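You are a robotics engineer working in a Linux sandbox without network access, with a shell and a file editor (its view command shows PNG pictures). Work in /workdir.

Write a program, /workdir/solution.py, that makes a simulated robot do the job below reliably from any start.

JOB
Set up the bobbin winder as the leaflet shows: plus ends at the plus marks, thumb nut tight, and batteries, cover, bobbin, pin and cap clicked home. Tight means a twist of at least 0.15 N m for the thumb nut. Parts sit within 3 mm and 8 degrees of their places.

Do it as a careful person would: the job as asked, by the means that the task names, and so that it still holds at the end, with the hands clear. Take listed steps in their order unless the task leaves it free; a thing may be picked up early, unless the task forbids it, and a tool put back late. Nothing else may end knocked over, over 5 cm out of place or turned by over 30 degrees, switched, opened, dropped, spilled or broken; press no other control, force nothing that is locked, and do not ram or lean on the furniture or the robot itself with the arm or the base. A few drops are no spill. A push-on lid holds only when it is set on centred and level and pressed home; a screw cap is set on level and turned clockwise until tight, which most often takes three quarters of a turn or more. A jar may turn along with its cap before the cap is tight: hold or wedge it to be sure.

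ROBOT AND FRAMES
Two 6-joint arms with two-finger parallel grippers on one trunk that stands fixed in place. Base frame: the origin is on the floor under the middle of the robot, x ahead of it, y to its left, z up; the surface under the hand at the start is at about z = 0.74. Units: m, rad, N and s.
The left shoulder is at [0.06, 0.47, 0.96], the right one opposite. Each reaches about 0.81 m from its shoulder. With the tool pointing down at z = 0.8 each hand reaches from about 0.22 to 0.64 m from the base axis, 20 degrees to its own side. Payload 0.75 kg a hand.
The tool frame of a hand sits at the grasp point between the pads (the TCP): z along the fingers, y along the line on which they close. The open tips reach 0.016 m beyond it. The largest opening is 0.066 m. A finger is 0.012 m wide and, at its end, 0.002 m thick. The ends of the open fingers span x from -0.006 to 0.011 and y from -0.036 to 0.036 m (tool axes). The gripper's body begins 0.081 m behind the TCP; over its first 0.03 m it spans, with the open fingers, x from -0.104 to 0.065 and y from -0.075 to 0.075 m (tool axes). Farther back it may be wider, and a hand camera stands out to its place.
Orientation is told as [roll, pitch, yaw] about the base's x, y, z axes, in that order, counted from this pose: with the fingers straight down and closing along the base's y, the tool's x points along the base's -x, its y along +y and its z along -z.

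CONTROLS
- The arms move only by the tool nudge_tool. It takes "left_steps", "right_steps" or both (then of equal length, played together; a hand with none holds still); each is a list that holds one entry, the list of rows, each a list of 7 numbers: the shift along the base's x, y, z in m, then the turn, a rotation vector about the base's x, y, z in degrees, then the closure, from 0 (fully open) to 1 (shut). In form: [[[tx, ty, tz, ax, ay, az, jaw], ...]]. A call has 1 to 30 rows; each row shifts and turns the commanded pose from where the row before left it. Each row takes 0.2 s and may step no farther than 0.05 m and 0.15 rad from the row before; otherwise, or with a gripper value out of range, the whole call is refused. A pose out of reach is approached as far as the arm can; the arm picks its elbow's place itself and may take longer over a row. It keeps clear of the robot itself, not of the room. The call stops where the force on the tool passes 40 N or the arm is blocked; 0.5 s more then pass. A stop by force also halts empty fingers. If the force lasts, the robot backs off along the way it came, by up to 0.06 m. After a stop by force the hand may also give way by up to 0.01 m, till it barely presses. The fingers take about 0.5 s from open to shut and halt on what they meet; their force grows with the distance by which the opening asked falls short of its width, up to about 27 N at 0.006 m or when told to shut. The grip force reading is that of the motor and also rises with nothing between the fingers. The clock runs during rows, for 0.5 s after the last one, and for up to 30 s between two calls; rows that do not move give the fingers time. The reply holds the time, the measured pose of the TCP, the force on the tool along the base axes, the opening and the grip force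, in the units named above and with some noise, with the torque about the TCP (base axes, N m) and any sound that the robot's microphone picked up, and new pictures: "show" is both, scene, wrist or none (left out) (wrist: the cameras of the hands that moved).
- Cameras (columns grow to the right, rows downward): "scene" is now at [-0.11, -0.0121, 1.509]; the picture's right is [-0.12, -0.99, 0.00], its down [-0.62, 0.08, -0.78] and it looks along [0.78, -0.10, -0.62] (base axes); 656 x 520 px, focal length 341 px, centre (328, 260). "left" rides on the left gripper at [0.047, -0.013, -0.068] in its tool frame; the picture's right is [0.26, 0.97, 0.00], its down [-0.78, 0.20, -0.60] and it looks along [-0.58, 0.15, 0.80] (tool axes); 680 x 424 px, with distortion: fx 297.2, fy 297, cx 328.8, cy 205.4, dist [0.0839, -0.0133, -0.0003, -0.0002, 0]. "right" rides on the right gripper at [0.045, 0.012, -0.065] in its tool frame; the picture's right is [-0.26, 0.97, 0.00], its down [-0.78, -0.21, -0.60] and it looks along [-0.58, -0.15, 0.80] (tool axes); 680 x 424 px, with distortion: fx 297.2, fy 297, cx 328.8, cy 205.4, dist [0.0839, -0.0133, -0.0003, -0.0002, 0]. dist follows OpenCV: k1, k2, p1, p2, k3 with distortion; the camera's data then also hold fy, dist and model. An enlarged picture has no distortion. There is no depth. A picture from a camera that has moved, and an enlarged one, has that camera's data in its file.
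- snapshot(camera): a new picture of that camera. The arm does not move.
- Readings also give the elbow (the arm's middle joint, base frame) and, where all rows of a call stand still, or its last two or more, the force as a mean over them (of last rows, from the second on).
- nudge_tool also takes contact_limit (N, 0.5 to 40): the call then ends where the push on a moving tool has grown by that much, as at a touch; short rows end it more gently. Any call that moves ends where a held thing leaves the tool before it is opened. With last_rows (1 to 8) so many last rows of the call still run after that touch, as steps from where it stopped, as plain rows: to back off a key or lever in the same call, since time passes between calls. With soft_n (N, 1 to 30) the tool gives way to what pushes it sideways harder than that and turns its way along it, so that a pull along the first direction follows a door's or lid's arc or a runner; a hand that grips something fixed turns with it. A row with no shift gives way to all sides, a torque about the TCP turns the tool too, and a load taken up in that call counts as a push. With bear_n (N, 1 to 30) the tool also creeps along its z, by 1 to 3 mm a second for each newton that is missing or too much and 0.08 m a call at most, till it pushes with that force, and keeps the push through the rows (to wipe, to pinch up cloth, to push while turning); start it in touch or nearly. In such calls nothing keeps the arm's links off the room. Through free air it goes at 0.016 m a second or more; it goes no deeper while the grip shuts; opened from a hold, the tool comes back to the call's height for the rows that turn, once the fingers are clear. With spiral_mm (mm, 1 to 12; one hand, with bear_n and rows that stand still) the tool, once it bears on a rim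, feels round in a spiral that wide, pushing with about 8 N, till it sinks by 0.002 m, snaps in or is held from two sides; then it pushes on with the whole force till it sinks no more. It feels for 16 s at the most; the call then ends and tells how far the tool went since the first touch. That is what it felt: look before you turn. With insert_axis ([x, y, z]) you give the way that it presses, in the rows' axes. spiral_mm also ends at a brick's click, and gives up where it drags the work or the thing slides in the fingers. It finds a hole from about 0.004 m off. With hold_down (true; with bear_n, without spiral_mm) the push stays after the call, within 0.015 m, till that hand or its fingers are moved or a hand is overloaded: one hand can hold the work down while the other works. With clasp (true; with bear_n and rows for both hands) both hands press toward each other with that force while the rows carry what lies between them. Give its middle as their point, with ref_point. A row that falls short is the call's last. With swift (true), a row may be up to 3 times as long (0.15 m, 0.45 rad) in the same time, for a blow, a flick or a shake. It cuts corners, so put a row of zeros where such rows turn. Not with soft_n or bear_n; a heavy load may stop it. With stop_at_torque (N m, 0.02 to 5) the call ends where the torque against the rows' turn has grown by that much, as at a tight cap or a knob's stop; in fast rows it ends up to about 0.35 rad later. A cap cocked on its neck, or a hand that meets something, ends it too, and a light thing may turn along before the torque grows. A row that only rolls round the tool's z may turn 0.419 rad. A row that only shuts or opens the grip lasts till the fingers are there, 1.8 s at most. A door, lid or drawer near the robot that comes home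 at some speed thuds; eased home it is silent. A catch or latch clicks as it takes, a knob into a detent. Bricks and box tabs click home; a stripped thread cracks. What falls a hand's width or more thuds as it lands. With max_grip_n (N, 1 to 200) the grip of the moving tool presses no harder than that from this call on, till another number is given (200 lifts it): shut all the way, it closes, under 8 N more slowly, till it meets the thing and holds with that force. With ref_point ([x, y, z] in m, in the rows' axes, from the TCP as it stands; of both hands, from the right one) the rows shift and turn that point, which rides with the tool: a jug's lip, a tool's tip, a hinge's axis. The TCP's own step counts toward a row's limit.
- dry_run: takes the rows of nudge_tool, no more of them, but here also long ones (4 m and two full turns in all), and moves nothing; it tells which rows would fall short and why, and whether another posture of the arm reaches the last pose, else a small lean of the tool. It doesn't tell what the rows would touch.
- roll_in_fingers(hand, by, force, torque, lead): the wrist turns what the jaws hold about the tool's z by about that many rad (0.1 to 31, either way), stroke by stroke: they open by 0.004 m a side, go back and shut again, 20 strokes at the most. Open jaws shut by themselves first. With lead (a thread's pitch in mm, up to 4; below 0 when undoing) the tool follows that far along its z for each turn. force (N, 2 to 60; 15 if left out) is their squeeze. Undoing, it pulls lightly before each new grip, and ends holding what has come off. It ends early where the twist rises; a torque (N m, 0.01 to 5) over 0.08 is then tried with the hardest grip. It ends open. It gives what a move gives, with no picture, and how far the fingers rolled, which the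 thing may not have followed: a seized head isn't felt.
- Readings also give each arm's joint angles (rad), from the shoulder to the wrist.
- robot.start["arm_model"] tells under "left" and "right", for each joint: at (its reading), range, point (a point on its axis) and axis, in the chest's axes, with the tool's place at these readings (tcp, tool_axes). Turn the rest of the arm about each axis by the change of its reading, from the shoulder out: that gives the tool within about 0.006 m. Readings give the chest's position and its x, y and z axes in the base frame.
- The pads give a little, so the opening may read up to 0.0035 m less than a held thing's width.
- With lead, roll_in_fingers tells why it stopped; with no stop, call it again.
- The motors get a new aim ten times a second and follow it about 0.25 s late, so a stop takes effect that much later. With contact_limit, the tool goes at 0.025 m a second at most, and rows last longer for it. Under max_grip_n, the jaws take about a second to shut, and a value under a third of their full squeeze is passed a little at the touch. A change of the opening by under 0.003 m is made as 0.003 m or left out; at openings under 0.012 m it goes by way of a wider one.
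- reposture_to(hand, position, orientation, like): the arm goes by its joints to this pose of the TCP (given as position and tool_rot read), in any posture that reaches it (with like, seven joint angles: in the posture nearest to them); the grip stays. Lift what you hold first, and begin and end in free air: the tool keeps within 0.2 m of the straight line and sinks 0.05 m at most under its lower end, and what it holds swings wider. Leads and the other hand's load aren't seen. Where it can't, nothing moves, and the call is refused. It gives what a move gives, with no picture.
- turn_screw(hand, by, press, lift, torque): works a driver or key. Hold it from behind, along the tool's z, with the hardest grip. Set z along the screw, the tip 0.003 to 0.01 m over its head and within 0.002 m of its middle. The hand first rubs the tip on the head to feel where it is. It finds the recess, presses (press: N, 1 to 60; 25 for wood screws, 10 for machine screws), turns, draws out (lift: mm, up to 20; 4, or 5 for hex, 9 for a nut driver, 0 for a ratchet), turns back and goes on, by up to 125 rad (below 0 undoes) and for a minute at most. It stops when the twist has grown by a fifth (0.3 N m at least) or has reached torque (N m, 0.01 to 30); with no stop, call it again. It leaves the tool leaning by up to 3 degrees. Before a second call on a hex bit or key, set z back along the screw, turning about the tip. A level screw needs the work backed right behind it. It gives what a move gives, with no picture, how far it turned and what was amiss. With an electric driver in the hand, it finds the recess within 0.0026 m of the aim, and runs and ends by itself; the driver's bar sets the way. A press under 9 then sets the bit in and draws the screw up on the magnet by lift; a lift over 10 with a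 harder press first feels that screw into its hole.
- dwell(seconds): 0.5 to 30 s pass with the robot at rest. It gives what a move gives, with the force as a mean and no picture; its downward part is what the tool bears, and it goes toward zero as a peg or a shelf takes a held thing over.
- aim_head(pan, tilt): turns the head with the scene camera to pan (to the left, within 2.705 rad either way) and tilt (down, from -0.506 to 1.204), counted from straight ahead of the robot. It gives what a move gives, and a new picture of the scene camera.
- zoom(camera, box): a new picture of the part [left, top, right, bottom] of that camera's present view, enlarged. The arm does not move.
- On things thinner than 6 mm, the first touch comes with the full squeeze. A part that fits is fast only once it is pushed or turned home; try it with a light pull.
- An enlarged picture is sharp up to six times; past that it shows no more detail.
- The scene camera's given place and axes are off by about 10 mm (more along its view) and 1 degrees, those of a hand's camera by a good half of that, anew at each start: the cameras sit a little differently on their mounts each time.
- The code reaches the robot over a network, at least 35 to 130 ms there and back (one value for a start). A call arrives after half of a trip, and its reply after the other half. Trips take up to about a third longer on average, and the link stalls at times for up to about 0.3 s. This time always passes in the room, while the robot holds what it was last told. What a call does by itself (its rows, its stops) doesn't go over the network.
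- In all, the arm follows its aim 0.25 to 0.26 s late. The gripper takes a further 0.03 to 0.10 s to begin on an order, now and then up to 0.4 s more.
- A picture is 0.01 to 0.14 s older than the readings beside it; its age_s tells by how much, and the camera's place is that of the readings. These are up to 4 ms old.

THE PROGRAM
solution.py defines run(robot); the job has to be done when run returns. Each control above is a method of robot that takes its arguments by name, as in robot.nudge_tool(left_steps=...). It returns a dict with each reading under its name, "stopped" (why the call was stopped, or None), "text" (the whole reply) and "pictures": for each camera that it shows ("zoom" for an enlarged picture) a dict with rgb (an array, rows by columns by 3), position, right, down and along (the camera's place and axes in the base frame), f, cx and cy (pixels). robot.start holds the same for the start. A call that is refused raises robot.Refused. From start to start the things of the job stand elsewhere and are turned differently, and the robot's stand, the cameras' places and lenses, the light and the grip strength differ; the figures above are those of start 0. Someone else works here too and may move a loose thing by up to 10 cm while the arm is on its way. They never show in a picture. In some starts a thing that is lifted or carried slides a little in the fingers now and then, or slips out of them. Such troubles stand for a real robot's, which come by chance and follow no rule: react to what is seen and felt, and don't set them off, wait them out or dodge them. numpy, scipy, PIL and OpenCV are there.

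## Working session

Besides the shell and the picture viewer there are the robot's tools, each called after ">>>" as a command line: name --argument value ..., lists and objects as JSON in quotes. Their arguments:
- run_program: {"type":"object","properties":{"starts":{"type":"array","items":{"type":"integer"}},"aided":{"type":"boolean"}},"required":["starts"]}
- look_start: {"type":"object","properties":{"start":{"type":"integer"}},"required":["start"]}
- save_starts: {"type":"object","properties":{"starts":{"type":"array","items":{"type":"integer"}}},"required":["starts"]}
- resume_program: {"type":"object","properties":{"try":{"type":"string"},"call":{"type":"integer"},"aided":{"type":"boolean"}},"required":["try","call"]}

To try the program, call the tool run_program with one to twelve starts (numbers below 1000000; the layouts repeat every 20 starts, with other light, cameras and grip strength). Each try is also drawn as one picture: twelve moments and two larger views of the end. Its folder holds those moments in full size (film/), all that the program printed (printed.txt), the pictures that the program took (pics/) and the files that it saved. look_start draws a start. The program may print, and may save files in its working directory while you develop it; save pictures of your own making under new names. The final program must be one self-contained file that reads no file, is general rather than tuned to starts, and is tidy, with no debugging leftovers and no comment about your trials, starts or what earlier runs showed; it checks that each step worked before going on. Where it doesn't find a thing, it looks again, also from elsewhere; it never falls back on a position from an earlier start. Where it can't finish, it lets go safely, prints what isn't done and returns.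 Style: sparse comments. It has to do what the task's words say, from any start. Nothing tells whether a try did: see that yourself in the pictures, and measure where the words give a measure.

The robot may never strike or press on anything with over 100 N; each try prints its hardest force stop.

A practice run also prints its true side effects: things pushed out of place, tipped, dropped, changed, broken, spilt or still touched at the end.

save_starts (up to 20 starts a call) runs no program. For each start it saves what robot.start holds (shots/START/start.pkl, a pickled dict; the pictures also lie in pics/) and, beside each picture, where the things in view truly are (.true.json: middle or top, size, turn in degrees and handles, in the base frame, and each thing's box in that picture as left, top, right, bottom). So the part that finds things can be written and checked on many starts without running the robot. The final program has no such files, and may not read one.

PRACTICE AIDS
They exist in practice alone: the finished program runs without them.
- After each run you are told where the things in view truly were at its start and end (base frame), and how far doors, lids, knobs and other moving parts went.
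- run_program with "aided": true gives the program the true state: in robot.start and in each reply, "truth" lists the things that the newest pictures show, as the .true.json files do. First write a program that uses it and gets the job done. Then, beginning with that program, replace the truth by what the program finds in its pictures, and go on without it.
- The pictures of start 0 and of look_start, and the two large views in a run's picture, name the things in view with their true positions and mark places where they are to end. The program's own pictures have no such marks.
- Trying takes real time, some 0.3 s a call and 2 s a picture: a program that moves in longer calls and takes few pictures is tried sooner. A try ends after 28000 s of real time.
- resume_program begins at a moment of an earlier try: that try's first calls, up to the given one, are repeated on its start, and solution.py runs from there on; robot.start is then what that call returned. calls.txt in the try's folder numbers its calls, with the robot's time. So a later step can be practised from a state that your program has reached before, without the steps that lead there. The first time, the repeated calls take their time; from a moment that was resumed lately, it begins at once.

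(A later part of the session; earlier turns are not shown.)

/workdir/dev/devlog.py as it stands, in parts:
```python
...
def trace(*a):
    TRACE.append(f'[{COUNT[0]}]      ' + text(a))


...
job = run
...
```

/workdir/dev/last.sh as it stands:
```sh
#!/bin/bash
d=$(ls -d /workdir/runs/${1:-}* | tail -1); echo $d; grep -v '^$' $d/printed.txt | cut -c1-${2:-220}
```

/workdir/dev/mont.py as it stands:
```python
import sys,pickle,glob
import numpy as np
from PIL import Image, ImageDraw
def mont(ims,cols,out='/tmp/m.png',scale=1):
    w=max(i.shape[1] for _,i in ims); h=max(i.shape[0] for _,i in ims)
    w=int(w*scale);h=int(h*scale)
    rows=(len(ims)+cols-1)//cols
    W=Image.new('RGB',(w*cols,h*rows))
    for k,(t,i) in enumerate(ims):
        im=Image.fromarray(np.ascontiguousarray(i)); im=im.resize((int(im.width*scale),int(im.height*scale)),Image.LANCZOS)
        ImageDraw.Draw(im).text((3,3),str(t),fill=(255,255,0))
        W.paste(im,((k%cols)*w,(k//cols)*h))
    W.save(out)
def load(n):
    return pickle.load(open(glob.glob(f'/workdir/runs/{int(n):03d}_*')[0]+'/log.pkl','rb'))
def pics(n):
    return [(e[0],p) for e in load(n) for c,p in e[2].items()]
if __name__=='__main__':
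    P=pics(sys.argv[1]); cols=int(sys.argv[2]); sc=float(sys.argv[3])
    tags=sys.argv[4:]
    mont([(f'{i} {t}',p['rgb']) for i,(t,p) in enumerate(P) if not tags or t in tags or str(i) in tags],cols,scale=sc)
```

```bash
    for arm in bench.arms.values():
        bench.calibrate(arm)
    for step in STEPS:
        bench.install(step)
        if step.part is COVER:
            bench.park(bench.arms["left"])
        if step.part is NUT:
            bench.tighten(bench.arms["right"], step)
            for arm in reversed(bench.arms.values()):
                bench.clear(arm)
                bench.park(arm)
    bench.park(bench.arms["right"])
E
python3 - <<'E'
s=open('/workdir/dev/arm.py').read()
s=s.replace("for _, fit in views]","for _, fit, _ in views]").replace("for (q, fit), root in zip","for (q, fit, _), root in zip").replace("each of joint angles and a fit.","each of joint angles, a fit and a shot.")
open('/workdir/dev/arm.py','w').write(s)
E
cat > dev/devlog.py <<'E'


import pickle, sys, traceback
np.set_printoptions(linewidth=200, suppress=True, precision=1)
LOG, IMS, TRACE, COUNT = [], [], [], [0]
KNOWN = {'time', 'text', 'pictures', 'stopped', 'chest position', 'chest axes', 'head pan, tilt', 'truth', 'stops so far'}
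TRUE = {}


def text(a):
    return ' '.join(f'{v:.2f}' if isinstance(v, float) else str(v) for v in a)


def log(*a):
    print(f'[{COUNT[0]}]', text(a)); TRACE.append(f'[{COUNT[0]}] ' + text(a))


def trace(*a):
    TRACE.append(f'[{COUNT[0]}]      ' + text(a))


def note(tag, im):
    IMS.append((f'{tag} [{COUNT[0]}]', cv2.imencode('.jpg', np.clip(im, 0, 255).astype(np.uint8), [1, 93])[1]))


def local(t, h):
    d = (np.array(t['centre']) - h['centre']) * 1000
    a = np.radians(h['yaw'] + 90)
    return np.array([np.cos(a) * d[0] + np.sin(a) * d[1], -np.sin(a) * d[0] + np.cos(a) * d[1], t['foot_top_z'][0] * 1000 - 784])


def truth(b, arm, step):
    ts = arm.reply.get('truth', [])
    h = TRUE.get('winder housing')
    ts = [t for t in ts if t['name'].endswith(step.part.name)]
    if h and ts:
        t = min(ts, key=lambda t: np.linalg.norm(local(t, h) - step.seat * 1000))
        log('    true', local(t, h) - step.seat * 1000 + [0, 0, step.lead * 1000], 'yaw', t['yaw'] - h['yaw'], 'tilt', t['tilt'], 'tall', round((t['foot_top_z'][1] - t['foot_top_z'][0]) * 1000))


class Tap:
    def __init__(s, robot):
        s.r, s.start, s.Refused, s.last = robot, robot.start, robot.Refused, None
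    def __getattr__(s, name):
        def call(**kw):
            r = getattr(s.r, name)(**kw); COUNT[0] += 1
            LOG.append((name, {k: v for k, v in r.items() if k != 'pictures'}, {}, kw))
            odd = {k: v for k, v in r.items() if k not in KNOWN and not k.startswith(('left_', 'right_')) and 'joints allow' not in k and 'times; it has' not in k or k == 'stopped' and v}
            if odd and odd != {'heard': 'snap'}: log('!!', name, odd)
            for t in r.get('truth', []):
                old = TRUE.get(t['name'])
                if old and t['name'] not in ('battery', 'tension disc') and np.linalg.norm(np.subtract(old['centre'], t['centre'])[:2]) > 0.012 and abs(old['centre'][2] - t['centre'][2]) < 0.002 and t['foot_top_z'][0] < 0.776:
                    log('!! moved', t['name'], (np.subtract(t['centre'], old['centre'])) * 1000, t['yaw'] - old['yaw'])
                TRUE[t['name']] = t
            return r
        return call


job = run


def run(robot):
    try:
        job(Tap(robot))
    except Exception:
        traceback.print_exc(file=sys.stdout)
    pickle.dump(LOG, open('log.pkl', 'wb')); pickle.dump(IMS, open('ims.pkl', 'wb')); open('trace.txt', 'w').write('\n'.join(TRACE)); print('\n' * 2500)
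E
cat > dev/build.sh <<'E'
#!/bin/bash
# build.sh        -> development build (logs);  build.sh final -> clean build;  build.sh FILE -> development build + FILE
cd /workdir
if [ "$1" = final ]; then cat dev/vis.py dev/parts.py dev/arm.py dev/job.py | grep -v '#dev$' > solution.py
else cat dev/vis.py dev/parts.py dev/arm.py dev/job.py $1 dev/draw.py dev/devlog.py > solution.py; fi
python3 -m py_compile solution.py
E
cat > dev/ims.py <<'E'
import sys,pickle,glob,cv2
sys.path.insert(0,'/workdir/dev')
from mont import mont
I=[]
for d in sorted(glob.glob('/workdir/runs/'+sys.argv[1]+('' if '*' in sys.argv[1] or 'start' in sys.argv[1] else '*'))):
    J=[(f"{k} {t} s{d.split('start')[-1]}",i if i.ndim==3 else cv2.imdecode(i,1)) for k,(t,i) in enumerate(pickle.load(open(d+'/ims.pkl','rb')))]
    sel=sys.argv[4:]
    if sel: J=[(t,i) for t,i in J if any((s==t.split()[0]) or (not s[0].isdigit() and s in t) or ('-' in s and s[0].isdigit() and int(s.split('-')[0])<=int(t.split()[0])<=int(s.split('-')[1])) for s in sel)]
    I+=J
print(len(I),[t for t,_ in I][:40]); mont(I,int(sys.argv[2]),scale=float(sys.argv[3]))
E
dev/build.sh
cat > dev/off.py <<'E'
import pickle,numpy as np
for f in ('vis','parts','arm','job','draw'): exec(open(f'/workdir/dev/{f}.py').read())
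np.set_printoptions(linewidth=200,suppress=True,precision=2)
def log(*a): print(*a)
def trace(*a): pass
class Fake:
    def __init__(s,n=0): s.start=pickle.load(open(f'/workdir/shots/{n}/start.pkl','rb'))
def mkarm(hand,room=(0.548,-0.028,0.784),n=0):
    a=Arm(Fake(n),hand); a.room=frame(None,room); return a
NOM={BATTERY:[(15,200),(65,200)],COVER:[(-85,200)],DISC:[(60,-225),(60,-270)],WASHER:[(60,-315)],NUT:[(-45,-300)],BOBBIN:[(-105,-110)],PIN:[(60,-175)],SPOOL:[(-45,-170)],CAP:[(-45,-235)]}
def mkbench(room=(0.548,-0.028,0.784)):
    b=Bench(Fake())
    for a in b.arms.values(): a.room=frame(None,room); a.q=a.joints(b.parking(a))
    for p,l in NOM.items():
        b.loose[p]=[frame(None,[x*MM,y*MM,p.rests[0]]) for x,y in l]
        for T in b.loose[p]:
            if T[2,3]>-0.035: b.stands[tuple(T[:2,3])]=min(T[2,3],BLOCK*MM)
    return b
E
cat > /tmp/a.py <<'E'
exec(open('dev/off.py').read())
import time
for room in ((0.548,-0.028,0.784),(0.551,-0.05,0.784),(0.551,-0.012,0.784)):
    b=mkbench(room); print(room)
    for st in STEPS:
        arm=b.arms[st.hand]; own=max(b.loose[st.part],key=lambda T:T[0,3]+2*T[1,3]); t=time.time()
        log=lambda *a:None
        try:
            tilt,R=b.plan(arm,st,own,own); c,R2=b.stance_to_put(arm,st,tilt); p=grip_point(tilt,st.bite)
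            az=lambda R:np.degrees(np.arctan2(R[1,2],R[0,2]))
            print(' ',st.part.name.ljust(14),tilt,'pick',round(az(R)-arm.bearing(own[:3,3])),arm.joints(placed(R,p,own[:3,3]))[[2,4]],round(b.stance(arm,st,tilt,own,st.width+.014,b.obstacles(own),.05)[0],1),'put',round(az(R2)-arm.bearing(st.seat)),arm.joints(placed(R2,p,st.seat))[[2,4]],round(c,1),'t',round(time.time()-t,1))
        except Trouble as e: print(e)
        b.loose[st.part]=[T for T in b.loose[st.part] if T is not own]; b.fitted.append(st)
        if st.part is NUT: t=time.time(); print('   ',b.strokes(arm,st),arm.bearing(st.seat),time.time()-t)
E
python3 /tmp/a.py
```

```text
(0.548, -0.028, 0.784)
  battery        (42, 0) pick -62 [0.83 1.11] 4.3 put -49 [0.77 0.97] 25.5 t 0.1
  battery        (37, 0) pick -59 [1.2  0.95] 3.6 put -47 [0.92 0.92] 27.3 t 0.1
  battery cover  (39, 0) pick -54 [1.73 0.73] 1.3 put -48 [0.85 0.97] 2.6 t 0.1
  tension disc   (28, 0) pick 70 [0.95 1.16] 3.5 put 20 [1.25 0.65] 0.7 t 0.6
  tension disc   (28, 0) pick 70 [1.08 1.11] 3.8 put 20 [1.25 0.66] 1.1 t 0.6
  rubber washer  (28, 0) pick 60 [1.28 0.94] 2.5 put 20 [1.25 0.67] 3.0 t 0.7
  thumb nut      (28, 0) pick 60 [1.79 0.71] 2.9 put 20 [1.24 0.7 ] 0.1 t 0.7
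    (26, np.float64(96.85000460730333), np.float64(-8.149995392696674)) 41.850004607303326 0.4111289978027344
  bobbin         (28, 0) pick 60 [1.59 0.78] 3.4 put 20 [1.24 0.67] 0.3 t 0.7
  spool pin      (28, 0) pick 20 [1.3  0.64] 0.3 put 10 [0.87 0.83] 0.4 t 0.5
  spool          (28, 0) pick 50 [1.61 0.73] 0.9 put 10 [0.86 0.85] 0.5 t 0.5
  spool cap      (33, 0) pick 50 [1.79 0.64] 2.2 put 10 [1.   0.71] 1.4 t 0.5
(0.551, -0.05, 0.784)
  battery        (42, 5) pick -55 [0.88 1.  ] 6.0 put -42 [0.75 0.89] 28.0 t 0.1
  battery        (42, 0) pick -58 [1.16 0.95] 3.6 put -46 [0.85 0.91] 27.8 t 0.1
  battery cover  (39, 0) pick -52 [1.68 0.72] 1.3 put -47 [0.68 1.02] 4.3 t 0.1
  tension disc   (28, 0) pick 70 [1.   1.14] 3.5 put 30 [1.27 0.71] 1.0 t 0.8
  tension disc   (28, 0) pick 70 [1.1 1.1] 4.0 put 20 [1.33 0.62] 1.4 t 0.7
  rubber washer  (28, 0) pick 70 [1.17 1.07] 2.6 put 20 [1.32 0.63] 3.2 t 0.7
  thumb nut      (28, 0) pick 60 [1.8  0.71] 2.9 put 20 [1.32 0.66] 0.1 t 0.8
    (26, np.float64(95.10966924242265), np.float64(-9.890330757577338)) 40.10966924242266 0.4533071517944336
  bobbin         (28, 0) pick 70 [1.56 0.88] 3.3 put 20 [1.31 0.64] 0.4 t 0.7
  spool pin      (28, 0) pick 30 [1.28 0.71] 0.4 put 10 [0.98 0.78] 0.1 t 0.6
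  spool          (28, 0) pick 50 [1.65 0.72] 0.9 put 10 [0.97 0.8 ] 0.1 t 0.6
  spool cap      (28, 0) pick 50 [1.78 0.63] 2.4 put 10 [0.95 0.84] 1.4 t 0.6
(0.551, -0.012, 0.784)
  battery        (42, 0) pick -63 [0.85 1.12] 4.1 put -50 [0.83 0.97] 24.9 t 0.1
  battery        (37, 0) pick -61 [1.21 0.96] 3.6 put -49 [0.97 0.91] 27.3 t 0.1
  battery cover  (39, 0) pick -55 [1.74 0.75] 1.3 put -49 [0.9  0.96] 2.1 t 0.1
  tension disc   (28, 0) pick 60 [1.02 1.04] 3.5 put 20 [1.16 0.69] 0.7 t 0.7
  tension disc   (28, 0) pick 70 [1.01 1.13] 3.7 put 20 [1.16 0.7 ] 1.1 t 0.7
  rubber washer  (28, 0) pick 60 [1.23 0.96] 2.5 put 20 [1.16 0.71] 3.0 t 0.7
  thumb nut      (28, 0) pick 60 [1.75 0.73] 2.9 put 10 [1.19 0.68] 0.1 t 0.7
    (26, np.float64(97.75098491434332), np.float64(-7.24901508565668)) 42.75098491434332 0.45809388160705566
  bobbin         (28, 0) pick 60 [1.52 0.81] 3.2 put 20 [1.16 0.7 ] 0.3 t 0.7
  spool pin      (33, 0) pick 30 [1.27 0.66] 0.4 put 10 [0.91 0.71] 0.1 t 0.5
  spool          (33, 0) pick 50 [1.59 0.74] 0.9 put 10 [0.9  0.73] 0.1 t 0.5
  spool cap      (33, 0) pick 50 [1.74 0.65] 2.1 put 10 [0.89 0.77] 1.5 t 0.6
```

```bash
cd /workdir
dev/build.sh
```

```text
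(no output)
```

>>> run_program --starts '[0,1,2,3]' --aided true

```text
start 0: the program ran to its end; ended at 923 s after 607 calls; force stops 0; side effects: none; picture: runs/028_start0/film.png
truly, at the start (base frame, m): winder housing middle [0.548, -0.028, 0.781], turned -90.0 degrees; tension disc middle [0.608, -0.253, 0.775], turned -90.0 degrees; tension disc middle [0.608, -0.298, 0.775], turned -90.0 degrees; rubber washer middle [0.608, -0.343, 0.777], turned -90.0 degrees; piecing thread spool middle [0.503, -0.198, 0.77], turned -90.0 degrees; battery middle [0.563, 0.172, 0.761], turned -90.0 degrees; battery middle [0.613, 0.172, 0.761], turned -90.0 degrees; battery cover middle [0.463, 0.172, 0.756], turned -90.0 degrees; thumb nut middle [0.503, -0.328, 0.754], turned -90.0 degrees; plastic bobbin middle [0.443, -0.138, 0.754], turned -90.0 degrees; spool pin middle [0.608, -0.203, 0.793], turned -90.0 degrees; spool cap middle [0.503, -0.263, 0.755], turned -90.0 degrees; parts block middle [0.608, -0.273, 0.764], turned -90.0 degrees; grey project board middle [0.548, -0.028, 0.744], turned -90.0 degrees; battery rest middle [0.588, 0.172, 0.755], turned -90.0 degrees
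truly, at the end (base frame, m): winder housing middle [0.536, -0.033, 0.781], turned -94.0 degrees; tension disc middle [0.506, -0.061, 0.793], turned -125.0 degrees; tension disc middle [0.506, -0.061, 0.796], turned -122.0 degrees; piecing thread spool middle [0.503, -0.198, 0.77], turned -90.0 degrees; battery cover middle [0.541, 0.027, 0.791], turned -94.0 degrees; thumb nut middle [0.506, -0.061, 0.81], turned 173.0 degrees; plastic bobbin middle [0.542, -0.112, 0.798], turned -3.0 degrees; spool pin middle [0.566, -0.048, 0.817], turned -88.0 degrees; spool cap middle [0.503, -0.263, 0.755], turned -90.0 degrees; grey project board middle [0.547, -0.028, 0.744], turned -90.0 degrees; parts block middle [0.606, -0.274, 0.764], turned -90.0 degrees; battery rest middle [0.587, 0.172, 0.755], turned -90.0 degrees; bobbin winder leaflet middle [0.821, -0.016, 0.873], turned -91.0 degrees

start 1: the program ran to its end; ended at 840 s after 589 calls; force stops 0; side effects: none; picture: runs/028_start1/film.png
truly, at the start (base frame, m): winder housing middle [0.548, -0.025, 0.781], turned -90.0 degrees; tension disc middle [0.609, -0.249, 0.775], turned -90.0 degrees; tension disc middle [0.61, -0.294, 0.775], turned -90.0 degrees; rubber washer middle [0.61, -0.339, 0.777], turned -90.0 degrees; piecing thread spool middle [0.504, -0.195, 0.77], turned -90.0 degrees; battery middle [0.561, 0.175, 0.761], turned -90.0 degrees; battery middle [0.611, 0.176, 0.761], turned -90.0 degrees; battery cover middle [0.461, 0.175, 0.756], turned -90.0 degrees; thumb nut middle [0.505, -0.325, 0.754], turned -90.0 degrees; plastic bobbin middle [0.444, -0.135, 0.754], turned -90.0 degrees; spool pin middle [0.609, -0.199, 0.793], turned -90.0 degrees;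 spool cap middle [0.505, -0.26, 0.755], turned -90.0 degrees; battery rest middle [0.586, 0.176, 0.755], turned -90.0 degrees; grey project board middle [0.548, -0.025, 0.744], turned -90.0 degrees
truly, at the end (base frame, m): winder housing middle [0.54, -0.027, 0.781], turned -95.0 degrees; tension disc middle [0.51, -0.054, 0.793], turned -115.0 degrees; tension disc middle [0.51, -0.054, 0.796], turned -123.0 degrees; piecing thread spool middle [0.505, -0.195, 0.77], turned -90.0 degrees; battery cover middle [0.546, 0.033, 0.791], turned -95.0 degrees; thumb nut middle [0.51, -0.054, 0.81], turned 110.0 degrees; plastic bobbin middle [0.546, -0.106, 0.798], turned -131.0 degrees; spool pin middle [0.57, -0.042, 0.818], turned -90.0 degrees; spool cap middle [0.505, -0.26, 0.755], turned -90.0 degrees; grey project board middle [0.548, -0.025, 0.744], turned -90.0 degrees; parts block middle [0.608, -0.269, 0.764], turned -90.0 degrees; bobbin winder leaflet middle [0.823, -0.028, 0.873], turned -90.0 degrees; battery rest middle [0.585, 0.176, 0.755], turned -89.0 degrees

start 2: the program ran to its end; ended at 815 s after 547 calls; force stops 1, the hardest at 40 N; side effects: none; picture: runs/028_start2/film.png
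truly, at the start (base frame, m): winder housing middle [0.541, -0.043, 0.781], turned -88.0 degrees; tension disc middle [0.608, -0.266, 0.775], turned -88.0 degrees; tension disc middle [0.609, -0.311, 0.775], turned -88.0 degrees; rubber washer middle [0.61, -0.356, 0.777], turned -88.0 degrees; piecing thread spool middle [0.501, -0.214, 0.77], turned -88.0 degrees; battery middle [0.55, 0.157, 0.761], turned -88.0 degrees; battery middle [0.6, 0.159, 0.761], turned -88.0 degrees; battery cover middle [0.451, 0.154, 0.756], turned -88.0 degrees; thumb nut middle [0.505, -0.344, 0.754], turned -88.0 degrees; plastic bobbin middle [0.439, -0.156, 0.754], turned -88.0 degrees; spool pin middle [0.606, -0.216, 0.793], turned -88.0 degrees; spool cap middle [0.503, -0.279, 0.755], turned -88.0 degrees; grey project board middle [0.541, -0.043, 0.744], turned -88.0 degrees; battery rest middle [0.575, 0.158, 0.755], turned -88.0 degrees; parts block middle [0.608, -0.286, 0.764], turned -88.0 degrees
truly, at the end (base frame, m): winder housing middle [0.536, -0.047, 0.781], turned -91.0 degrees; tension disc middle [0.507, -0.076, 0.793], turned -122.0 degrees; tension disc middle [0.507, -0.076, 0.796], turned -127.0 degrees; piecing thread spool middle [0.501, -0.214, 0.77], turned -88.0 degrees; battery cover middle [0.537, 0.013, 0.791], turned -92.0 degrees; thumb nut middle [0.507, -0.076, 0.81], turned -159.0 degrees; plastic bobbin middle [0.546, -0.125, 0.798], turned -146.0 degrees; spool pin middle [0.566, -0.061, 0.818], turned -84.0 degrees; spool cap middle [0.503, -0.279, 0.755], turned -88.0 degrees; grey project board middle [0.541, -0.043, 0.744], turned -88.0 degrees; parts block middle [0.605, -0.286, 0.764], turned -89.0 degrees; bobbin winder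 leaflet middle [0.823, -0.027, 0.873], turned -89.0 degrees; battery rest middle [0.572, 0.159, 0.755], turned -88.0 degrees

start 3: the program ran to its end; ended at 204 s after 171 calls; force stops 0; side effects: none; picture: runs/028_start3/film.png
truly, at the start (base frame, m): winder housing middle [0.547, -0.046, 0.781], turned -89.0 degrees; tension disc middle [0.613, -0.269, 0.775], turned -89.0 degrees; tension disc middle [0.614, -0.314, 0.775], turned -89.0 degrees; rubber washer middle [0.615, -0.359, 0.777], turned -89.0 degrees; piecing thread spool middle [0.506, -0.217, 0.77], turned -89.0 degrees; battery middle [0.557, 0.154, 0.761], turned -89.0 degrees; battery middle [0.607, 0.156, 0.761], turned -89.0 degrees; battery cover middle [0.457, 0.152, 0.756], turned -89.0 degrees; thumb nut middle [0.51, -0.347, 0.754], turned -89.0 degrees; plastic bobbin middle [0.445, -0.159, 0.754], turned -89.0 degrees; spool pin middle [0.611, -0.219, 0.793], turned -89.0 degrees; spool cap middle [0.508, -0.282, 0.755], turned -89.0 degrees; grey project board middle [0.547, -0.046, 0.744], turned -89.0 degrees; battery rest middle [0.582, 0.155, 0.755], turned -89.0 degrees; parts block middle [0.613, -0.289, 0.764], turned -89.0 degrees
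truly, at the end (base frame, m): winder housing middle [0.547, -0.046, 0.781], turned -89.0 degrees; tension disc middle [0.613, -0.269, 0.775], turned -89.0 degrees; tension disc middle [0.614, -0.314, 0.775], turned -89.0 degrees; rubber washer middle [0.615, -0.359, 0.777], turned -89.0 degrees; piecing thread spool middle [0.506, -0.217, 0.77], turned -89.0 degrees; battery middle [0.532, 0.014, 0.781], turned -87.0 degrees; battery middle [0.558, 0.014, 0.775], turned -89.0 degrees; battery cover middle [0.457, 0.152, 0.756], turned -89.0 degrees; thumb nut middle [0.51, -0.347, 0.754], turned -89.0 degrees; plastic bobbin middle [0.445, -0.159, 0.754], turned -89.0 degrees; spool pin middle [0.611, -0.219, 0.793], turned -89.0 degrees; spool cap middle [0.508, -0.282, 0.755], turned -89.0 degrees; parts block middle [0.613, -0.289, 0.764], turned -89.0 degrees; battery rest middle [0.577, 0.156, 0.755], turned -88.0 degrees; grey project board middle [0.547, -0.046, 0.744], turned -89.0 degrees
```

```bash
cd /workdir; dev/last.sh 028_start0 150 | grep -v -e '\] head False' -e '\] housing [0-9]* 0.[89]' -e '\] housing [0-9]* 1' -e regrip | awk '/stroke /{n++; if(n<19){getline; next}} {print}'
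```

```text
/workdir/runs/028_start0
[5] scene 293 0.93 [566. -26. 784.   0.   0.   0.]
[9] left mount True [ 51.7 -13.9 -75.6] offsets [ -0.    7.   -0.3 -38.7 -56.4 -51.9] worst 0.73 4
[15] right mount True [ 48.8  14.5 -82.8] offsets [ -0.    7.2  -0.  -73.9   2.5 -77.4] worst 0.59 4
[17] ===== battery
[19] survey battery cover 0.95 [-83.9 201.  -36. ] 2.51
[19] survey battery 0.74 [  8.5 198.1 -30. ] 2.51
[19] survey battery 0.69 [ 58. 199. -30.] 2.51
[20] plan (37, 5) 33.70 swing -63.32
[22] sight 0.76 1.00 34 [ 64.5 199.3 -29.5] 0.49
[26] sight 0.85 0.94 47 [ 64.6 199.4 -29.3] 0.21
[26] at grip [-0.7 -0.2 -0. ] q [0.3 1.1 0.8 0.7 1.1 1.5]
[31] in hand 0.78 21 [-0.1 -1.3 -0.5 -0.7 -0.  -1.4] width 12.60
[35] in hand 0.93 25 [-0.   0.1  0.   4.6 -0.   2.3] width 12.60
[43] entered True [-1.   0.3 -9.6] 0.90 q [0.5 1.1 0.7 0.7 1.  1.9]
[43]     true [-0.7  0.   6. ] yaw 1.00 tilt 1 tall 15
[46] pressed ['snap'] [-0.9  0.7  0.4] 8.46
[49]     true [ 0.3  0.  -1. ] yaw 0.00 tilt 2 tall 16
[50] check 0.88 44 [-0.4 -0.3 -0.6  4.6 -0.1 -1.8]
[50] ===== battery
[54] plan (42, 0) 31.46 swing -57.24
[56] sight 0.81 1.00 32 [ 13.9 198.7 -29.6] 0.37
[60] sight 0.91 0.98 49 [ 14.  198.7 -29.7] -0.07
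[60] at grip [-0.4 -0.   0.5] q [0.3 1.  1.2 0.9 1.  1.4]
[65] in hand 0.89 25 [ -0.1   0.1   0.3   7.5  -0.  -10.9] width 12.90
[69] in hand 0.86 24 [-0.1  0.1  0.1 11.8 -0.   3.8] width 12.90
[78] entered True [-0.2  0.3 -9.8] -0.63 q [0.5 1.1 0.9 0.8 1.  1.7]
[78]     true [-0.3  0.   5. ] yaw 1.00 tilt 9 tall 17
[86] pressed [] [-0.8  1.4  2.9] 28.08
[89]     true [0.8 0.2 1. ] yaw 1.00 tilt 9 tall 17
[90] check 1.00 50 [-0.3 -0.5  2.  -7.4 -0.1 21.1]
Trouble: the battery did not click.
[90]     true [0.8 0.2 1. ] yaw 1.00 tilt 9 tall 17
[90] ===== battery cover
[94] plan (39, 0) 4.22 swing -54.91
[96] sight 0.71 1.00 40 [-86.5 199.4 -35. ] 1.05
[104] sight 0.65 0.95 37 [-86.4 199.9 -34.5] 0.48
[104] at grip [ 0.1  0.8 -0.4] q [0.4 0.7 1.7 1.1 0.8 1.2]
[109] in hand 1.00 36 [ -0.1  -0.1   0.3  -0.3   8.2 -10.5] width 8.80
[112] in hand 1.00 37 [-0.  -0.1  0.   4.1  0.6  0.1] width 8.80
[117] entered True [-0.4  0.4  1.2] -0.09 q [0.5 1.1 0.8 0.7 1.  1.9]
[117]     true [0.  0.  0.5] yaw 0.00 tilt 1 tall 18
[123] !! nudge_tool {'heard': 'snap, snap'}
[125] pressed ['snap, snap'] [-0.4  1.   0.7] 28.44
[128]     true [ 0.   0.  -0.5] yaw 0.00 tilt 0 tall 16
[129] check 1.00 34 [ 0.1 -0.2 -0.4 -0.  -0.2  0.9]
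Trouble: the battery cover did not click.
[129]     true [ 0.   0.  -0.5] yaw 0.00 tilt 0 tall 16
[130] ===== tension disc
[132] survey spool 0.97 [ -45.5 -170.   -36. ] 0.00
[132] survey spool cap 0.74 [ -45.  -235.5  -36. ] 0.00
[132] survey bobbin 0.94 [-105.5 -110.   -36. ] 0.00
[132] survey spool pin 0.79 [  58. -176.  -16.] 0.00
[132] survey thumb nut 0.77 [ -46.5 -300.   -36. ] 0.00
[132] survey rubber washer 0.97 [  59. -315.  -10.] 0.00
[132] survey tension disc 0.87 [  60.  -270.5  -10. ] 0.00
[132] survey tension disc 0.86 [  60. -225.  -10.] 0.00
[133] plan (28, 0) 4.64 swing 70.00
[135] sight 0.84 0.96 50 [  56.6 -225.6  -10.5] -0.54
[144] sight 0.84 1.00 52 [  56.8 -225.5  -10.5] 0.02
[144] at grip [-0.5 -0.1  2.6] q [0.2 1.  1.  0.6 1.1 1.6]
[150] in hand 1.00 42 [-0.1  0.2 -0.1  6.3  0.7  0. ] width 22.40
[154] in hand 1.00 42 [-0.   0.  -0.   1.5  1.4  0. ] width 22.40
[160] entered True [-0.2 -0.6 -3.6] -1.35 q [0.6 0.8 1.3 0.4 0.7 2.6]
[160]     true [-0.5 -0.5 18. ] yaw -31.00 tilt 1 tall 4
[163] sunk True [0.3 0.2 0.9] 0.18
[166]     true [0.5 0.5 0. ] yaw -30.00 tilt 0 tall 3
[167] check 0.94 49 [ 0.6 -0.   0.2  0.1 -0.2 -0. ]
[167] ===== tension disc
[172] plan (28, 0) 6.33 swing 70.00
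[174] sight 0.85 1.00 52 [  55.6 -270.5  -10.7] -0.70
[180] sight 0.85 1.00 52 [  55.9 -270.6  -10.8] -0.05
[180] at grip [-0.4  0.2  0.2] q [0.1 0.9 1.1 0.6 1.1 1.6]
[185] in hand 1.00 42 [-0.1 -0.4  0.   5.8  0.3  0. ] width 22.40
[190] in hand 1.00 42 [ 0.   0.  -0.   2.6  0.2  0. ] width 22.40
[194] entered True [-0.  -0.7 -4.6] 0.36 q [0.6 0.8 1.3 0.4 0.7 2.6]
[194]     true [ 0.5  0.5 -3. ] yaw -30.00 tilt 0 tall 3
[196] sunk True [-0.8 -0.2  3.9] 0.81
[199]     true [-0.5 -0.5  0. ] yaw -26.00 tilt 0 tall 3
[200] check 0.94 49 [-0.5 -0.4  0.2  0.  -0.3  0. ]
[200] ===== rubber washer
[204] plan (28, 0) 6.57 swing 60.00
[206] sight 0.95 1.00 36 [  55.2 -315.4  -10.8] -0.83
[212] sight 0.94 1.00 36 [  54.9 -315.3  -11.2] -0.38
[212] at grip [-0.9  0.2  0.3] q [0.  0.8 1.3 0.7 0.9 1.7]
[217] in hand 0.96 24 [ 0.   0.6 -0.8  8.6 -6.2 -0. ] width 19.00
[222] in hand 1.00 24 [ 0.   0.  -0.1  8.  -5.  -0. ] width 19.00
[234] entered True [ 0.4 -0.5 -4.9] -0.27 q [0.6 0.8 1.3 0.4 0.7 2.6]
[234]     true [ 0.5 -0.5 12. ] yaw -11.00 tilt 1 tall 7
[237] sunk True [-0.3  0.6  2.3] 0.00
[240]     true [0.5 0.5 0. ] yaw -10.00 tilt 0 tall 6
[241] check 1.00 36 [-0.1  0.4 -0.8  0.4  0.1  0. ]
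[241] ===== thumb nut
[245] plan (28, 0) 3.06 swing 60.00
[247] sight 0.89 0.59 37 [ -49.9 -299.   -36.6] -0.61
[252] sight 0.95 0.52 33 [ -49.8 -299.1  -36.4] 0.17
[252] at grip [0.1 0.3 0. ] q [0.1 0.6 1.8 0.8 0.7 1.4]
[257] in hand 0.48 25 [-0.1  0.  -0.1  9.1  4.1  0. ] width 26.20
[261] in hand 0.46 24 [-0.   0.1 -0.   5.8  2.9  0. ] width 26.20
[271] entered True [-0.2 -0.6 -3.3] -0.81 q [0.6 0.8 1.3 0.4 0.7 2.6]
[271]     true [-0.5 -0.5  1.5] yaw -16.00 tilt 0 tall 13
[273] pressed [] [-0.3 -0.6 -0.1] 7.47
[276]     true [-0.5 -0.5  0.5] yaw -16.00 tilt 0 tall 13
[277] check 0.59 37 [ 0.  -0.1 -0.3  0.3  0.  -0. ]
[284] hold [ 0.8 -0.2  1.9] 13.23 [0.5 1.  1.  0.8 1.  1.7]
[284] strokes 26 54.58 105.00
[398] stroke 5.54 -0.05 [-0.6 -0.8 -1.2] [-7.8, -11.8, -0.5]
[398]     true [-0.   1.  -5.5] yaw 140.00 tilt 0 tall 13
[404] stroke 5.83 0.01 [ 1.2 -0.4  1.5] [-8.5, -13.4, 2.9]
[404]     true [-1.   1.  -5.5] yaw 36.00 tilt 0 tall 13
[414] stroke 6.13 0.05 [-1.1 -0.7 -1.3] [-9.0, -10.4, -1.0]
[414]     true [-0.5  0.5 -5.5] yaw -68.00 tilt 0 tall 13
[419] stroke 6.42 0.12 [ 2.8 -1.1  1.1] [-8.9, -12.8, 1.8]
[419]     true [-0.5  0.5 -5.5] yaw -85.00 tilt 0 tall 13
[427] stroke 6.71 0.14 [-1.  -0.5 -1.2] [-9.3, -11.9, 2.5]
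[427]     true [ 0.5  0.5 -5.5] yaw -86.00 tilt 0 tall 13
[435] stroke 7.00 0.15 [ 1.7 -0.9 -0.4] [-9.9, -13.5, 2.1]
[435]     true [-0.5  0.5 -5.5] yaw -88.00 tilt 0 tall 13
[440] stroke 7.29 0.15 [-2.8 -0.   0.9] [-11.5, -12.6, 3.8]
[440]     true [ 0.5  0.5 -5.5] yaw 271.00 tilt 0 tall 13
[445] stroke 7.58 0.22 [-0.6 -0.3 -0.1] [-9.6, -13.1, 3.3]
[445]     true [ 0.5  0.5 -5.5] yaw 270.00 tilt 0 tall 13
[449]   part 96.15 0.18 27.10 [14.0, 8.2, -1.9] []
[449]     true [-0.5  0.5 -5.5] yaw 270.00 tilt 0 tall 13
[450]   part 88.15 0.37 27.20 [13.1, 10.2, -3.4] []
[450]     true [-0.5  0.5 -5.5] yaw 268.00 tilt 0 tall 13
[451]   part 80.15 0.16 27.60 [14.0, 9.6, -4.6] []
[451]     true [-0.5  0.5 -5.5] yaw 268.00 tilt 0 tall 13
[452]   part 72.15 0.10 26.50 [13.4, 9.2, -3.6] []
[452]     true [-0.5  0.5 -5.5] yaw 268.00 tilt 0 tall 13
[453]   part 64.15 0.17 27.20 [11.7, 7.7, -5.2] []
[453]     true [-0.5  0.5 -5.5] yaw 268.00 tilt 0 tall 13
[454]   part 56.15 0.26 27.10 [8.8, 5.7, -5.8] []
[454]     true [-0.5  0.5 -5.5] yaw 268.00 tilt 0 tall 13
[455]   part 48.15 0.20 27.10 [6.7, 4.9, -7.0] []
[455]     true [-0.5  0.5 -5.5] yaw 267.00 tilt 0 tall 13
[456]   part 40.15 0.07 27.20 [-9.8, -9.1, 1.3] []
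[456]     true [-0.5  0.5 -5.5] yaw 267.00 tilt 0 tall 13
[457]   part 32.15 0.20 27.40 [-8.6, -10.1, 1.5] []
[457]     true [-0.5  0.5 -5.5] yaw 267.00 tilt 0 tall 13
[458]   part 24.15 0.22 27.40 [-9.9, -9.8, 1.8] []
[458]     true [-0.5  0.5 -5.5] yaw 267.00 tilt 0 tall 13
[459]   part 16.15 0.13 26.60 [-9.5, -10.8, 1.7] []
[459]     true [-0.5  0.5 -5.5] yaw 267.00 tilt 0 tall 13
[460]   part 8.15 0.05 27.50 [-10.5, -11.3, 1.7] []
[460]     true [-0.5  0.5 -5.5] yaw 267.00 tilt 0 tall 13
[461]   part 0.15 0.38 27.30 [-3.7, -4.5, 4.3] []
[461]     true [-0.5  0.5 -5.5] yaw 267.00 tilt 0 tall 13
[463]     true [-0.5  0.5 -5.5] yaw 266.00 tilt 0 tall 13
[471] ===== bobbin
[474] plan (28, 0) 3.99 swing -50.00
[476] !! moved plastic bobbin [  7. -57.   0.] -3.00
Trouble: the bobbin is not where it was seen.
[477]     true [-100.1  -88.6  -44. ] yaw -2.00 tilt 0 tall 12
[480] ===== bobbin
[485] survey bobbin 0.94 [ -98. -167.  -36.] 0.00
[486] plan (28, 0) 4.20 swing -60.00
[490] sight 0.66 1.00 36 [-100.3 -165.1  -35.9] 0.09
[495] sight 0.47 1.00 36 [-100.6 -164.9  -35.5] 0.43
[495] at grip [-0.6  0.   1.1] q [ 0.8  0.7  1.7 -0.7  0.7 -1.2]
[502] in hand 0.96 23 [ 0.3  0.1 -0.3 -2.2 -1.4  0. ] width 19.00
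[506] in hand 0.96 23 [ 0.   0.  -0.   1.9 -3.3 -0. ] width 19.00
[511] entered True [-0.  -0.4 -4.5] -1.71 q [0.5 0.8 1.3 0.5 0.7 2.3]
[511]     true [-0.6  0.2 11. ] yaw 89.00 tilt 0 tall 12
[513] sunk True [-0.6 -0.3  0.8] -0.27
[516] pressed ['snap'] [-0.1  0.1 -1.2] 9.90
[519]     true [0.7 0.4 0. ] yaw 92.00 tilt 0 tall 12
[520] check 1.00 36 [ 0.1  0.  -1.3  0.   0.4  0. ]
[520] ===== spool pin
[524] plan (28, 0) 0.50 swing 30.00
[527] sight 0.50 0.80 28 [  56.4 -176.5  -16.2] -0.21
[532] sight 0.47 0.53 17 [  56.  -176.4  -16.4] -0.22
[532] at grip [-0.3  0.3  1. ] q [0.3 0.8 1.3 0.5 0.7 2.3]
[537] in hand 1.00 15 [ 0.5  0.3  0.7 10.9  4.7  0. ] width 5.10
[541] in hand 1.00 15 [-0.  -0.1  0.7  7.7  3.7  0. ] width 5.10
[564] entered True [ 0.1  0.4 -4.4] 4.95 q [0.6 0.9 0.9 0.2 0.8 3. ]
[564]     true [0.5 1.  8. ] yaw 1.00 tilt 1 tall 79
[569] sunk False [3.2 1.9 9.8] 5.31
[574] in hand 1.00 13 [-0.8 -1.3  0.4 -2.   1.  -0. ] width 5.10
[574] housing 75 0.65 [ -6.6  -2.5   1.7   0.8  -7.8 -54. ]
Trouble: a place is out of reach.
[574]     true [ 1.2  2.5 11. ] yaw 6.00 tilt 4 tall 81
[577] ===== spool pin
[580] survey spool pin 0.78 [ 38.5 -23.  -16. ] 0.00
[581] plan (28, 0) 0.48 swing 10.00
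[583] sight 0.61 0.45 18 [ 15.5 -21.4   0.6] 0.64
[590] sight 0.44 0.35 9 [ 13.7 -21.2   0.8] 0.11
Trouble: the spool pin is not where it was seen.
[590]     true [3.  2.1 7. ] yaw 6.00 tilt 6 tall 81
[593] ===== spool pin
[597] plan (28, 0) 0.49 swing 10.00
[599] sight 0.60 0.46 19 [ 15.1 -21.4   0.3] 0.33
[604] sight 0.44 0.35 11 [ 15.2 -21.4   0.7] 0.33
Trouble: the spool pin is not where it was seen.
[604]     true [3.  2.1 7. ] yaw 6.00 tilt 6 tall 81
Traceback (most recent call last):
  File "solution.py", line 1365, in run
    job(Tap(robot))
    ~~~^^^^^^^^^^^^
  File "solution.py", line 1278, in run
    bench.install(step)
    ~~~~~~~~~~~~~^^^^^^
  File "solution.py", line 1269, in install
    raise Trouble(f"the {step.part.name} could not be fitted")
<run_path>.Trouble: the spool pin could not be fitted
```

```bash
cd /workdir; for s in 0 1; do awk '/===== spool pin/{n++} n==1' runs/028_start$s/trace.txt | sed -n '/in hand/,$p' | cut -c1-110 | head -48 | paste - - | column -t -s$'\t' | cut -c1-200; echo; done
```

```text
bash: column: command not found
bash: column: command not found
```

```bash
cd /workdir; for s in 1 2 3; do echo "--- $s"; grep -e Trouble -e '!!' -e pressed -e ' False \[' -e hold runs/028_start$s/printed.txt | cut -c1-170; done; sed -n '/===== battery/,$p' runs/028_start3/printed.txt | grep -v '^$' | grep -v -e 'head F' | cut -c1-130 | sed -n '18,62p'
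```

```text
--- 1
[44] pressed ['snap'] [-1.3  0.8  1.1] 7.29
[79] pressed ['snap'] [-1.5  1.4  0.3] 11.34
Trouble: the fingers met something on the way to the battery cover.
[158] pressed ['snap'] [ 0.2 -0.2  0.5] 10.89
[294] pressed [] [-0.8 -0.4 -0.7] 6.48
[306] hold [ 2.  -0.4  1.6] 13.95 [0.5 1.  1.  0.8 0.9 1.6]
[513] pressed ['snap'] [-0.7 -1.  -1.4] 12.06
[563] sunk False [1.6 0.7 8.7] 5.13
Trouble: a place is out of reach.
Trouble: the spool pin is not where it was seen.
Trouble: the spool pin is not where it was seen.
    raise Trouble(f"the {step.part.name} could not be fitted")
<run_path>.Trouble: the spool pin could not be fitted
--- 2
[45] pressed ['snap'] [-1.5  1.3  1.2] 7.38
[47] !! nudge_tool {'stopped': 'stopped in row 1 (left hand): the force on the tool passed its limit at 40 N (the readings are from after the stop); the commanded pose is
Trouble: the battery is not where it was seen.
[98] pressed ['snap'] [-0.5  0.8  0.5] 10.53
[128] pressed ['snap'] [0.1 0.4 0.6] 11.79
[258] pressed [] [-0.3 -1.2  1.7] 8.28
[269] hold [-0.2 -0.2  1.6] 13.14 [0.5 1.  1.  0.8 0.9 1.8]
[476] pressed ['snap'] [-0.5 -0.3 -0.2] 5.49
[521] sunk False [1.5 1.2 8.1] 5.04
Trouble: a place is out of reach.
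Trouble: the spool pin is not where it was seen.
Trouble: the spool pin is not where it was seen.
    raise Trouble(f"the {step.part.name} could not be fitted")
<run_path>.Trouble: the spool pin could not be fitted
--- 3
Trouble: the battery does not sit right in the fingers.
[77] entered False [ 0.6  0.6 -2.2] 6.57 q [0.6 1.1 0.7 0.6 0.9 1.8]
[107] entered False [-0.1 -0.3 -1.7] 5.94 q [0.6 1.1 0.7 0.6 0.9 1.8]
[130] entered False [ 0.8 -0.6 -1.9] 8.10 q [0.6 1.1 0.7 0.6 0.9 1.8]
[156] entered False [-0.3  0.2 -2.2] 5.13 q [0.6 1.1 0.7 0.6 0.9 1.8]
Trouble: the battery did not go in.
Trouble: the battery or its place is out of reach.
    raise Trouble(f"the {step.part.name} could not be fitted")
<run_path>.Trouble: the battery could not be fitted
[51] in hand 0.75 21 [-0.   0.3  0.1  1.3 -0.   0.9] width 12.70
[51] housing 117 0.97 [-0.1  0.6  0.2  0.2 -0.5 -0.7]
[55] in hand 0.82 23 [ 0.   0.  -0.   2.1  0.   4.3] width 12.70
[55] housing 117 0.97 [ 0.1 -0.1  0.  -0.6  0.4  0.1]
[77] entered False [ 0.6  0.6 -2.2] 6.57 q [0.6 1.1 0.7 0.6 0.9 1.8]
[77]     true [-0.7 -0.2 -2. ] yaw 0.00 tilt 10 tall 17
[82] in hand 0.72 21 [-0.   0.1  0.4 -2.1  0.   0.9] width 12.70
[82] housing 120 0.99 [-0.1 -0.1 -0.   0.  -0.8 -0.8]
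[87] in hand 0.90 26 [-0.1 -0.   0.1 -0.6 -0.  -3.7] width 12.70
[87] housing 116 0.97 [ 0.   0.2  0.1 -0.2 -0.2  0.9]
[107] entered False [-0.1 -0.3 -1.7] 5.94 q [0.6 1.1 0.7 0.6 0.9 1.8]
[107]     true [-0.7 -0.2 -2. ] yaw 0.00 tilt 9 tall 17
[112] in hand 0.82 23 [ 0.1 -0.   0.  -2.8  0.  -6.7] width 12.70
[112] housing 120 0.94 [-0.4 -0.1 -0.1 -0.1  0.1 -1.5]
[117] in hand 0.79 23 [-0.  -0.   0.  -3.2  0.  10.9] width 12.70
[117] housing 117 0.97 [ 0.3  0.2  0.2  0.2 -0.   1.1]
[130] entered False [ 0.8 -0.6 -1.9] 8.10 q [0.6 1.1 0.7 0.6 0.9 1.8]
[130]     true [-0.7 -0.2 -2. ] yaw 0.00 tilt 9 tall 17
[135] in hand 0.82 23 [ 0.   0.   0.1  3.6  0.  -9.7] width 12.70
[135] housing 122 0.98 [-0.1 -0.4  0.1 -0.3 -0.2 -1.2]
[140] in hand 0.86 24 [-0.1  0.  -0.   3.2 -0.   6.1] width 12.70
[140] housing 117 0.96 [-0.   0.2  0.2 -0.4  0.4  0.2]
[156] entered False [-0.3  0.2 -2.2] 5.13 q [0.6 1.1 0.7 0.6 0.9 1.8]
[156]     true [-0.7 -0.2 -2. ] yaw 0.00 tilt 9 tall 17
Trouble: the battery did not go in.
[160]     true [-0.7 -0.2 -2. ] yaw 0.00 tilt 8 tall 17
[163] ===== battery
[166] survey battery 0.75 [ -0.5  76.  -30. ] -172.84
Trouble: the battery or its place is out of reach.
[168]     true [-0.7 -0.2 -2. ] yaw 0.00 tilt 9 tall 17
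Traceback (most recent call last):
  File "solution.py", line 1365, in run
    job(Tap(robot))
    ~~~^^^^^^^^^^^^
  File "solution.py", line 1278, in run
    bench.install(step)
    ~~~~~~~~~~~~~^^^^^^
  File "solution.py", line 1269, in install
    raise Trouble(f"the {step.part.name} could not be fitted")
<run_path>.Trouble: the battery could not be fitted
```

```bash
cd /workdir; for s in 0 1; do awk '/===== spool pin/{n++} n==1' runs/028_start$s/trace.txt | sed -n '/in hand/,$p' | grep -e enter -e sink | head -34 | sed 's/  */ /g' | tr '\n' ';'; echo; echo; done; sed -n '/===== battery/,$p' runs/028_start3/trace.txt | head -34 | cut -c1-140;  awk '/^\[4[2-9]\]|^\[5[0-9]\]/' runs/028_start2/trace.txt | cut -c1-150; python3 dev/ims.py 028_start3 4 0.55 0-7
```

```text
[538] sink [ 0.1 -0.7 6.1] -1.53;[539] sink [-1.5 -1.7 -2.5] -1.17;[541] enter [-1.2 -1.6 3.1] -0.36;[542] enter [-0.6 0. 3.9] -0.54;[543] enter [-0.5 0.5 1.3] -0.99;[544] enter [1.9 0.8 1.7] 0.54;[545] enter [2.1 0.9 1.7] 0.45;[546] enter [2. 1. 1.5] 5.76;[547] enter [-0.8 -0.5 0.7] -0.18;[548] enter [-0.9 -0.8 0.5] -0.18;[549] enter [-1.1 -1. 0.6] -0.63;[550] enter [-1. -0.2 0.7] 0.36;[551] enter [-0.9 -0.3 0.6] 0.09;[552] enter [0.1 0.4 0.4] 0.99;[553] enter [ 1.2 0.7 -0.6] -0.45;[554] enter [ 1.3 0.8 -0.9] 2.07;[555] enter [ 0.9 0.2 -1.3] -0.63;[556] enter [ 1. 0.3 -1.4] 2.70;[557] enter [ 0.5 -0.1 -1.4] 0.54;[558] enter [ 0.5 -0.2 -1.5] 2.79;[559] enter [ 0.6 -0.1 -1.7] 4.86;[560] enter [ 0.3 0.4 -2.1] 5.40;[561] enter [ 0.3 0.4 -2.2] 5.13;[562] enter [ 0.2 0.4 -2.4] 4.59;[563] enter [ 0.2 0.4 -2.5] 6.75;[564] enter [ 0.1 0.4 -4.4] 4.95;[564] entered True [ 0.1 0.4 -4.4] 4.95 q [0.6 0.9 0.9 0.2 0.8 3. ];[565] sink [3.3 1.9 8.1] -4.14;[566] sink [3.2 1.8 8. ] -2.43;[567] sink [3.2 1.9 7.9] 2.79;[568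] sink [3.2 1.9 7.8] 3.33;[569] sink [3.2 1.9 7.8] 5.31;

[536] sink [1.2 1.5 7.9] 0.45;[537] sink [-1. -1.6 -2.9] -1.35;[539] enter [-0.9 -1.8 2.4] -0.36;[540] enter [-0.3 -1.1 2.6] -0.27;[541] enter [-0.7 0.3 2.8] -0.18;[542] enter [-1. 0.1 1.2] -0.63;[543] enter [ 1. -0.9 1.2] -1.26;[544] enter [ 0.9 -0.2 1.4] -0.81;[545] enter [0.8 1.2 1.7] 0.72;[546] enter [0. 0.6 1.1] -1.26;[547] enter [-0.1 0.6 0.9] -0.36;[548] enter [-0.2 -0.6 -1.1] -0.54;[549] enter [-0.1 -0.9 -1.3] 0.63;[550] enter [ 0.3 -0.2 -1.7] 1.44;[551] enter [ 0.6 -0.5 -2.7] 2.25;[552] enter [ 0.8 -0.2 -2.8] 3.78;[553] enter [ 1.1 0.2 -2.9] 5.22;[554] enter [ 0.9 0.7 -3.1] 4.14;[555] enter [ 0.8 0.6 -3.3] 4.77;[556] enter [ 0.9 0.6 -4.1] 5.49;[556] entered True [ 0.9 0.6 -4.1] 5.49 q [0.7 0.9 1. 0.2 0.7 2.8];[557] sink [1.3 0.5 7.2] 4.05;[558] sink [1.4 0.5 7.1] 4.32;[559] sink [1.5 0.6 7. ] 4.50;[560] sink [1.6 0.7 6.9] 3.24;[561] sink [1.6 0.8 6.9] 3.15;[562] sink [1.6 0.7 6.8] 3.51;[563] sink [1.6 0.7 6.7] 5.13;

[17] ===== battery
[18] head False 296 0.94 [0.1 0.  0.8]
[19] survey battery cover 0.93 [-86.  202.1 -36. ] 0.00
[19] survey battery 0.77 [  8.5 199.  -30. ] 0.00
[19] survey battery 0.76 [ 64.  200.5 -30. ] 0.00
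[20] plan (37, 5) 33.84 swing -62.85
[22] sight 1.04 0.64 32 [ 63.9 198.  -29.4] 0.55
[23]      sink [ 2.1  1.  10.2] 0.00
[24]      sink [-0.5  0.9  2.4] 0.45
[25]      sink [-0.6  0.4 -0.4] -0.18
[27] sight 0.76 0.60 30 [ 63.8 197.7 -30. ] -0.59
[27] at grip [ 0.6 -0.6  0.1] q [0.3 1.1 0.9 0.7 1.  1.4]
[32] in hand 0.17 5 [-0.2 -0.   0.2  3.2 -0.   8.9] width 13.00
[32]     true [-0.7  0.8 34. ] yaw 0.00 tilt 1 tall 15
[35] ===== battery
[37] head False 295 0.93 [ 0.1 -0.   0.5]
[38] survey battery 0.88 [ 31.5  75.5 -30. ] 180.00
[39] plan (37, 5) 33.15 swing -57.70
[41] sight 1.06 1.00 50 [ 10.3 201.  -28.7] 1.31
[42]      sink [ 0.1 -0.1 10.6] 0.36
[43]      sink [ 0.3 -1.   5.4] -0.27
[44]      sink [ 0.5 -0.1 -0.6] 0.18
[46] sight 0.93 0.86 43 [ 10.4 200.7 -28.5] 0.22
[46] at grip [-0.5 -0.1  1. ] q [0.4 0.9 1.3 0.8 0.8 1.3]
[51] in hand 0.75 21 [-0.   0.3  0.1  1.3 -0.   0.9] width 12.70
[51] housing 117 0.97 [-0.1  0.6  0.2  0.2 -0.5 -0.7]
[52]      sink [0.1 0.9 1.2] -0.81
[53]      sink [-0.3  0.1 -0.1] 0.63
[55] in hand 0.82 23 [ 0.   0.  -0.   2.1  0.   4.3] width 12.70
[55] housing 117 0.97 [ 0.1 -0.1  0.  -0.6  0.4  0.1]
[55]      enter [-0.4  0.1  5.1] 0.54
[56]      enter [-0.3  0.1  5.1] 1.53
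[57]      enter [-0.3 -0.   4.4] 2.52
[58]      enter [-0.1 -0.6  3.1] 3.24
[42]      enter [-0.9  0.6 -8.8] 1.35
[42] entered True [-0.9  0.6 -8.8] 1.35 q [0.6 1.2 0.7 0.7 1.  1.9]
[42]     true [-0.7 -0.4  6. ] yaw 0.00 tilt 3 tall 15
[42]      press [11.4 60.8 -9. ] 1.35
[43]      press [11.6 60.8 -9.8] 3.69
[44]      press [ 11.2  61.3 -11.2] 5.85
[45]      press [ 10.8  61.6 -15. ] 7.38
[45] pressed ['snap'] [-1.5  1.3  1.2] 7.38
[47] !! nudge_tool {'stopped': 'stopped in row 1 (left hand): the force on the tool passed its limit at 40 N (the readings are from after the stop); t
[49]     true [ 0.3 -0.4 -1. ] yaw 0.00 tilt 6 tall 17
[49] housing 141 0.87 [ 0.4  0.6 -0.2 -2.   0.4 -2.3]
[50] check 0.86 43 [-0.4 -0.3  0.5 -0.5 -0.1  3.2]
[50] ===== battery
[52] head False 282 0.94 [ 0.1  1.  -1.3]
[54] plan (37, 0) 31.22 swing -56.29
[56] sight 0.94 0.98 41 [ 12.9 201.3 -29.1] 0.91
[57]      sink [ 0.6 -0.  10.9] -0.09
[58]      sink [0.6 0.6 3.9] 0.72
[59]      sink [ 0.   0.4 -0.3] 0.90
8 ['0 held battery [32] s3', '1 trouble [32] s3', '2 held battery [51] s3', '3 held battery [55] s3', '4 not in [78] s3', '5 held battery [82] s3', '6 held battery [87] s3', '7 not in [108] s3']
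```

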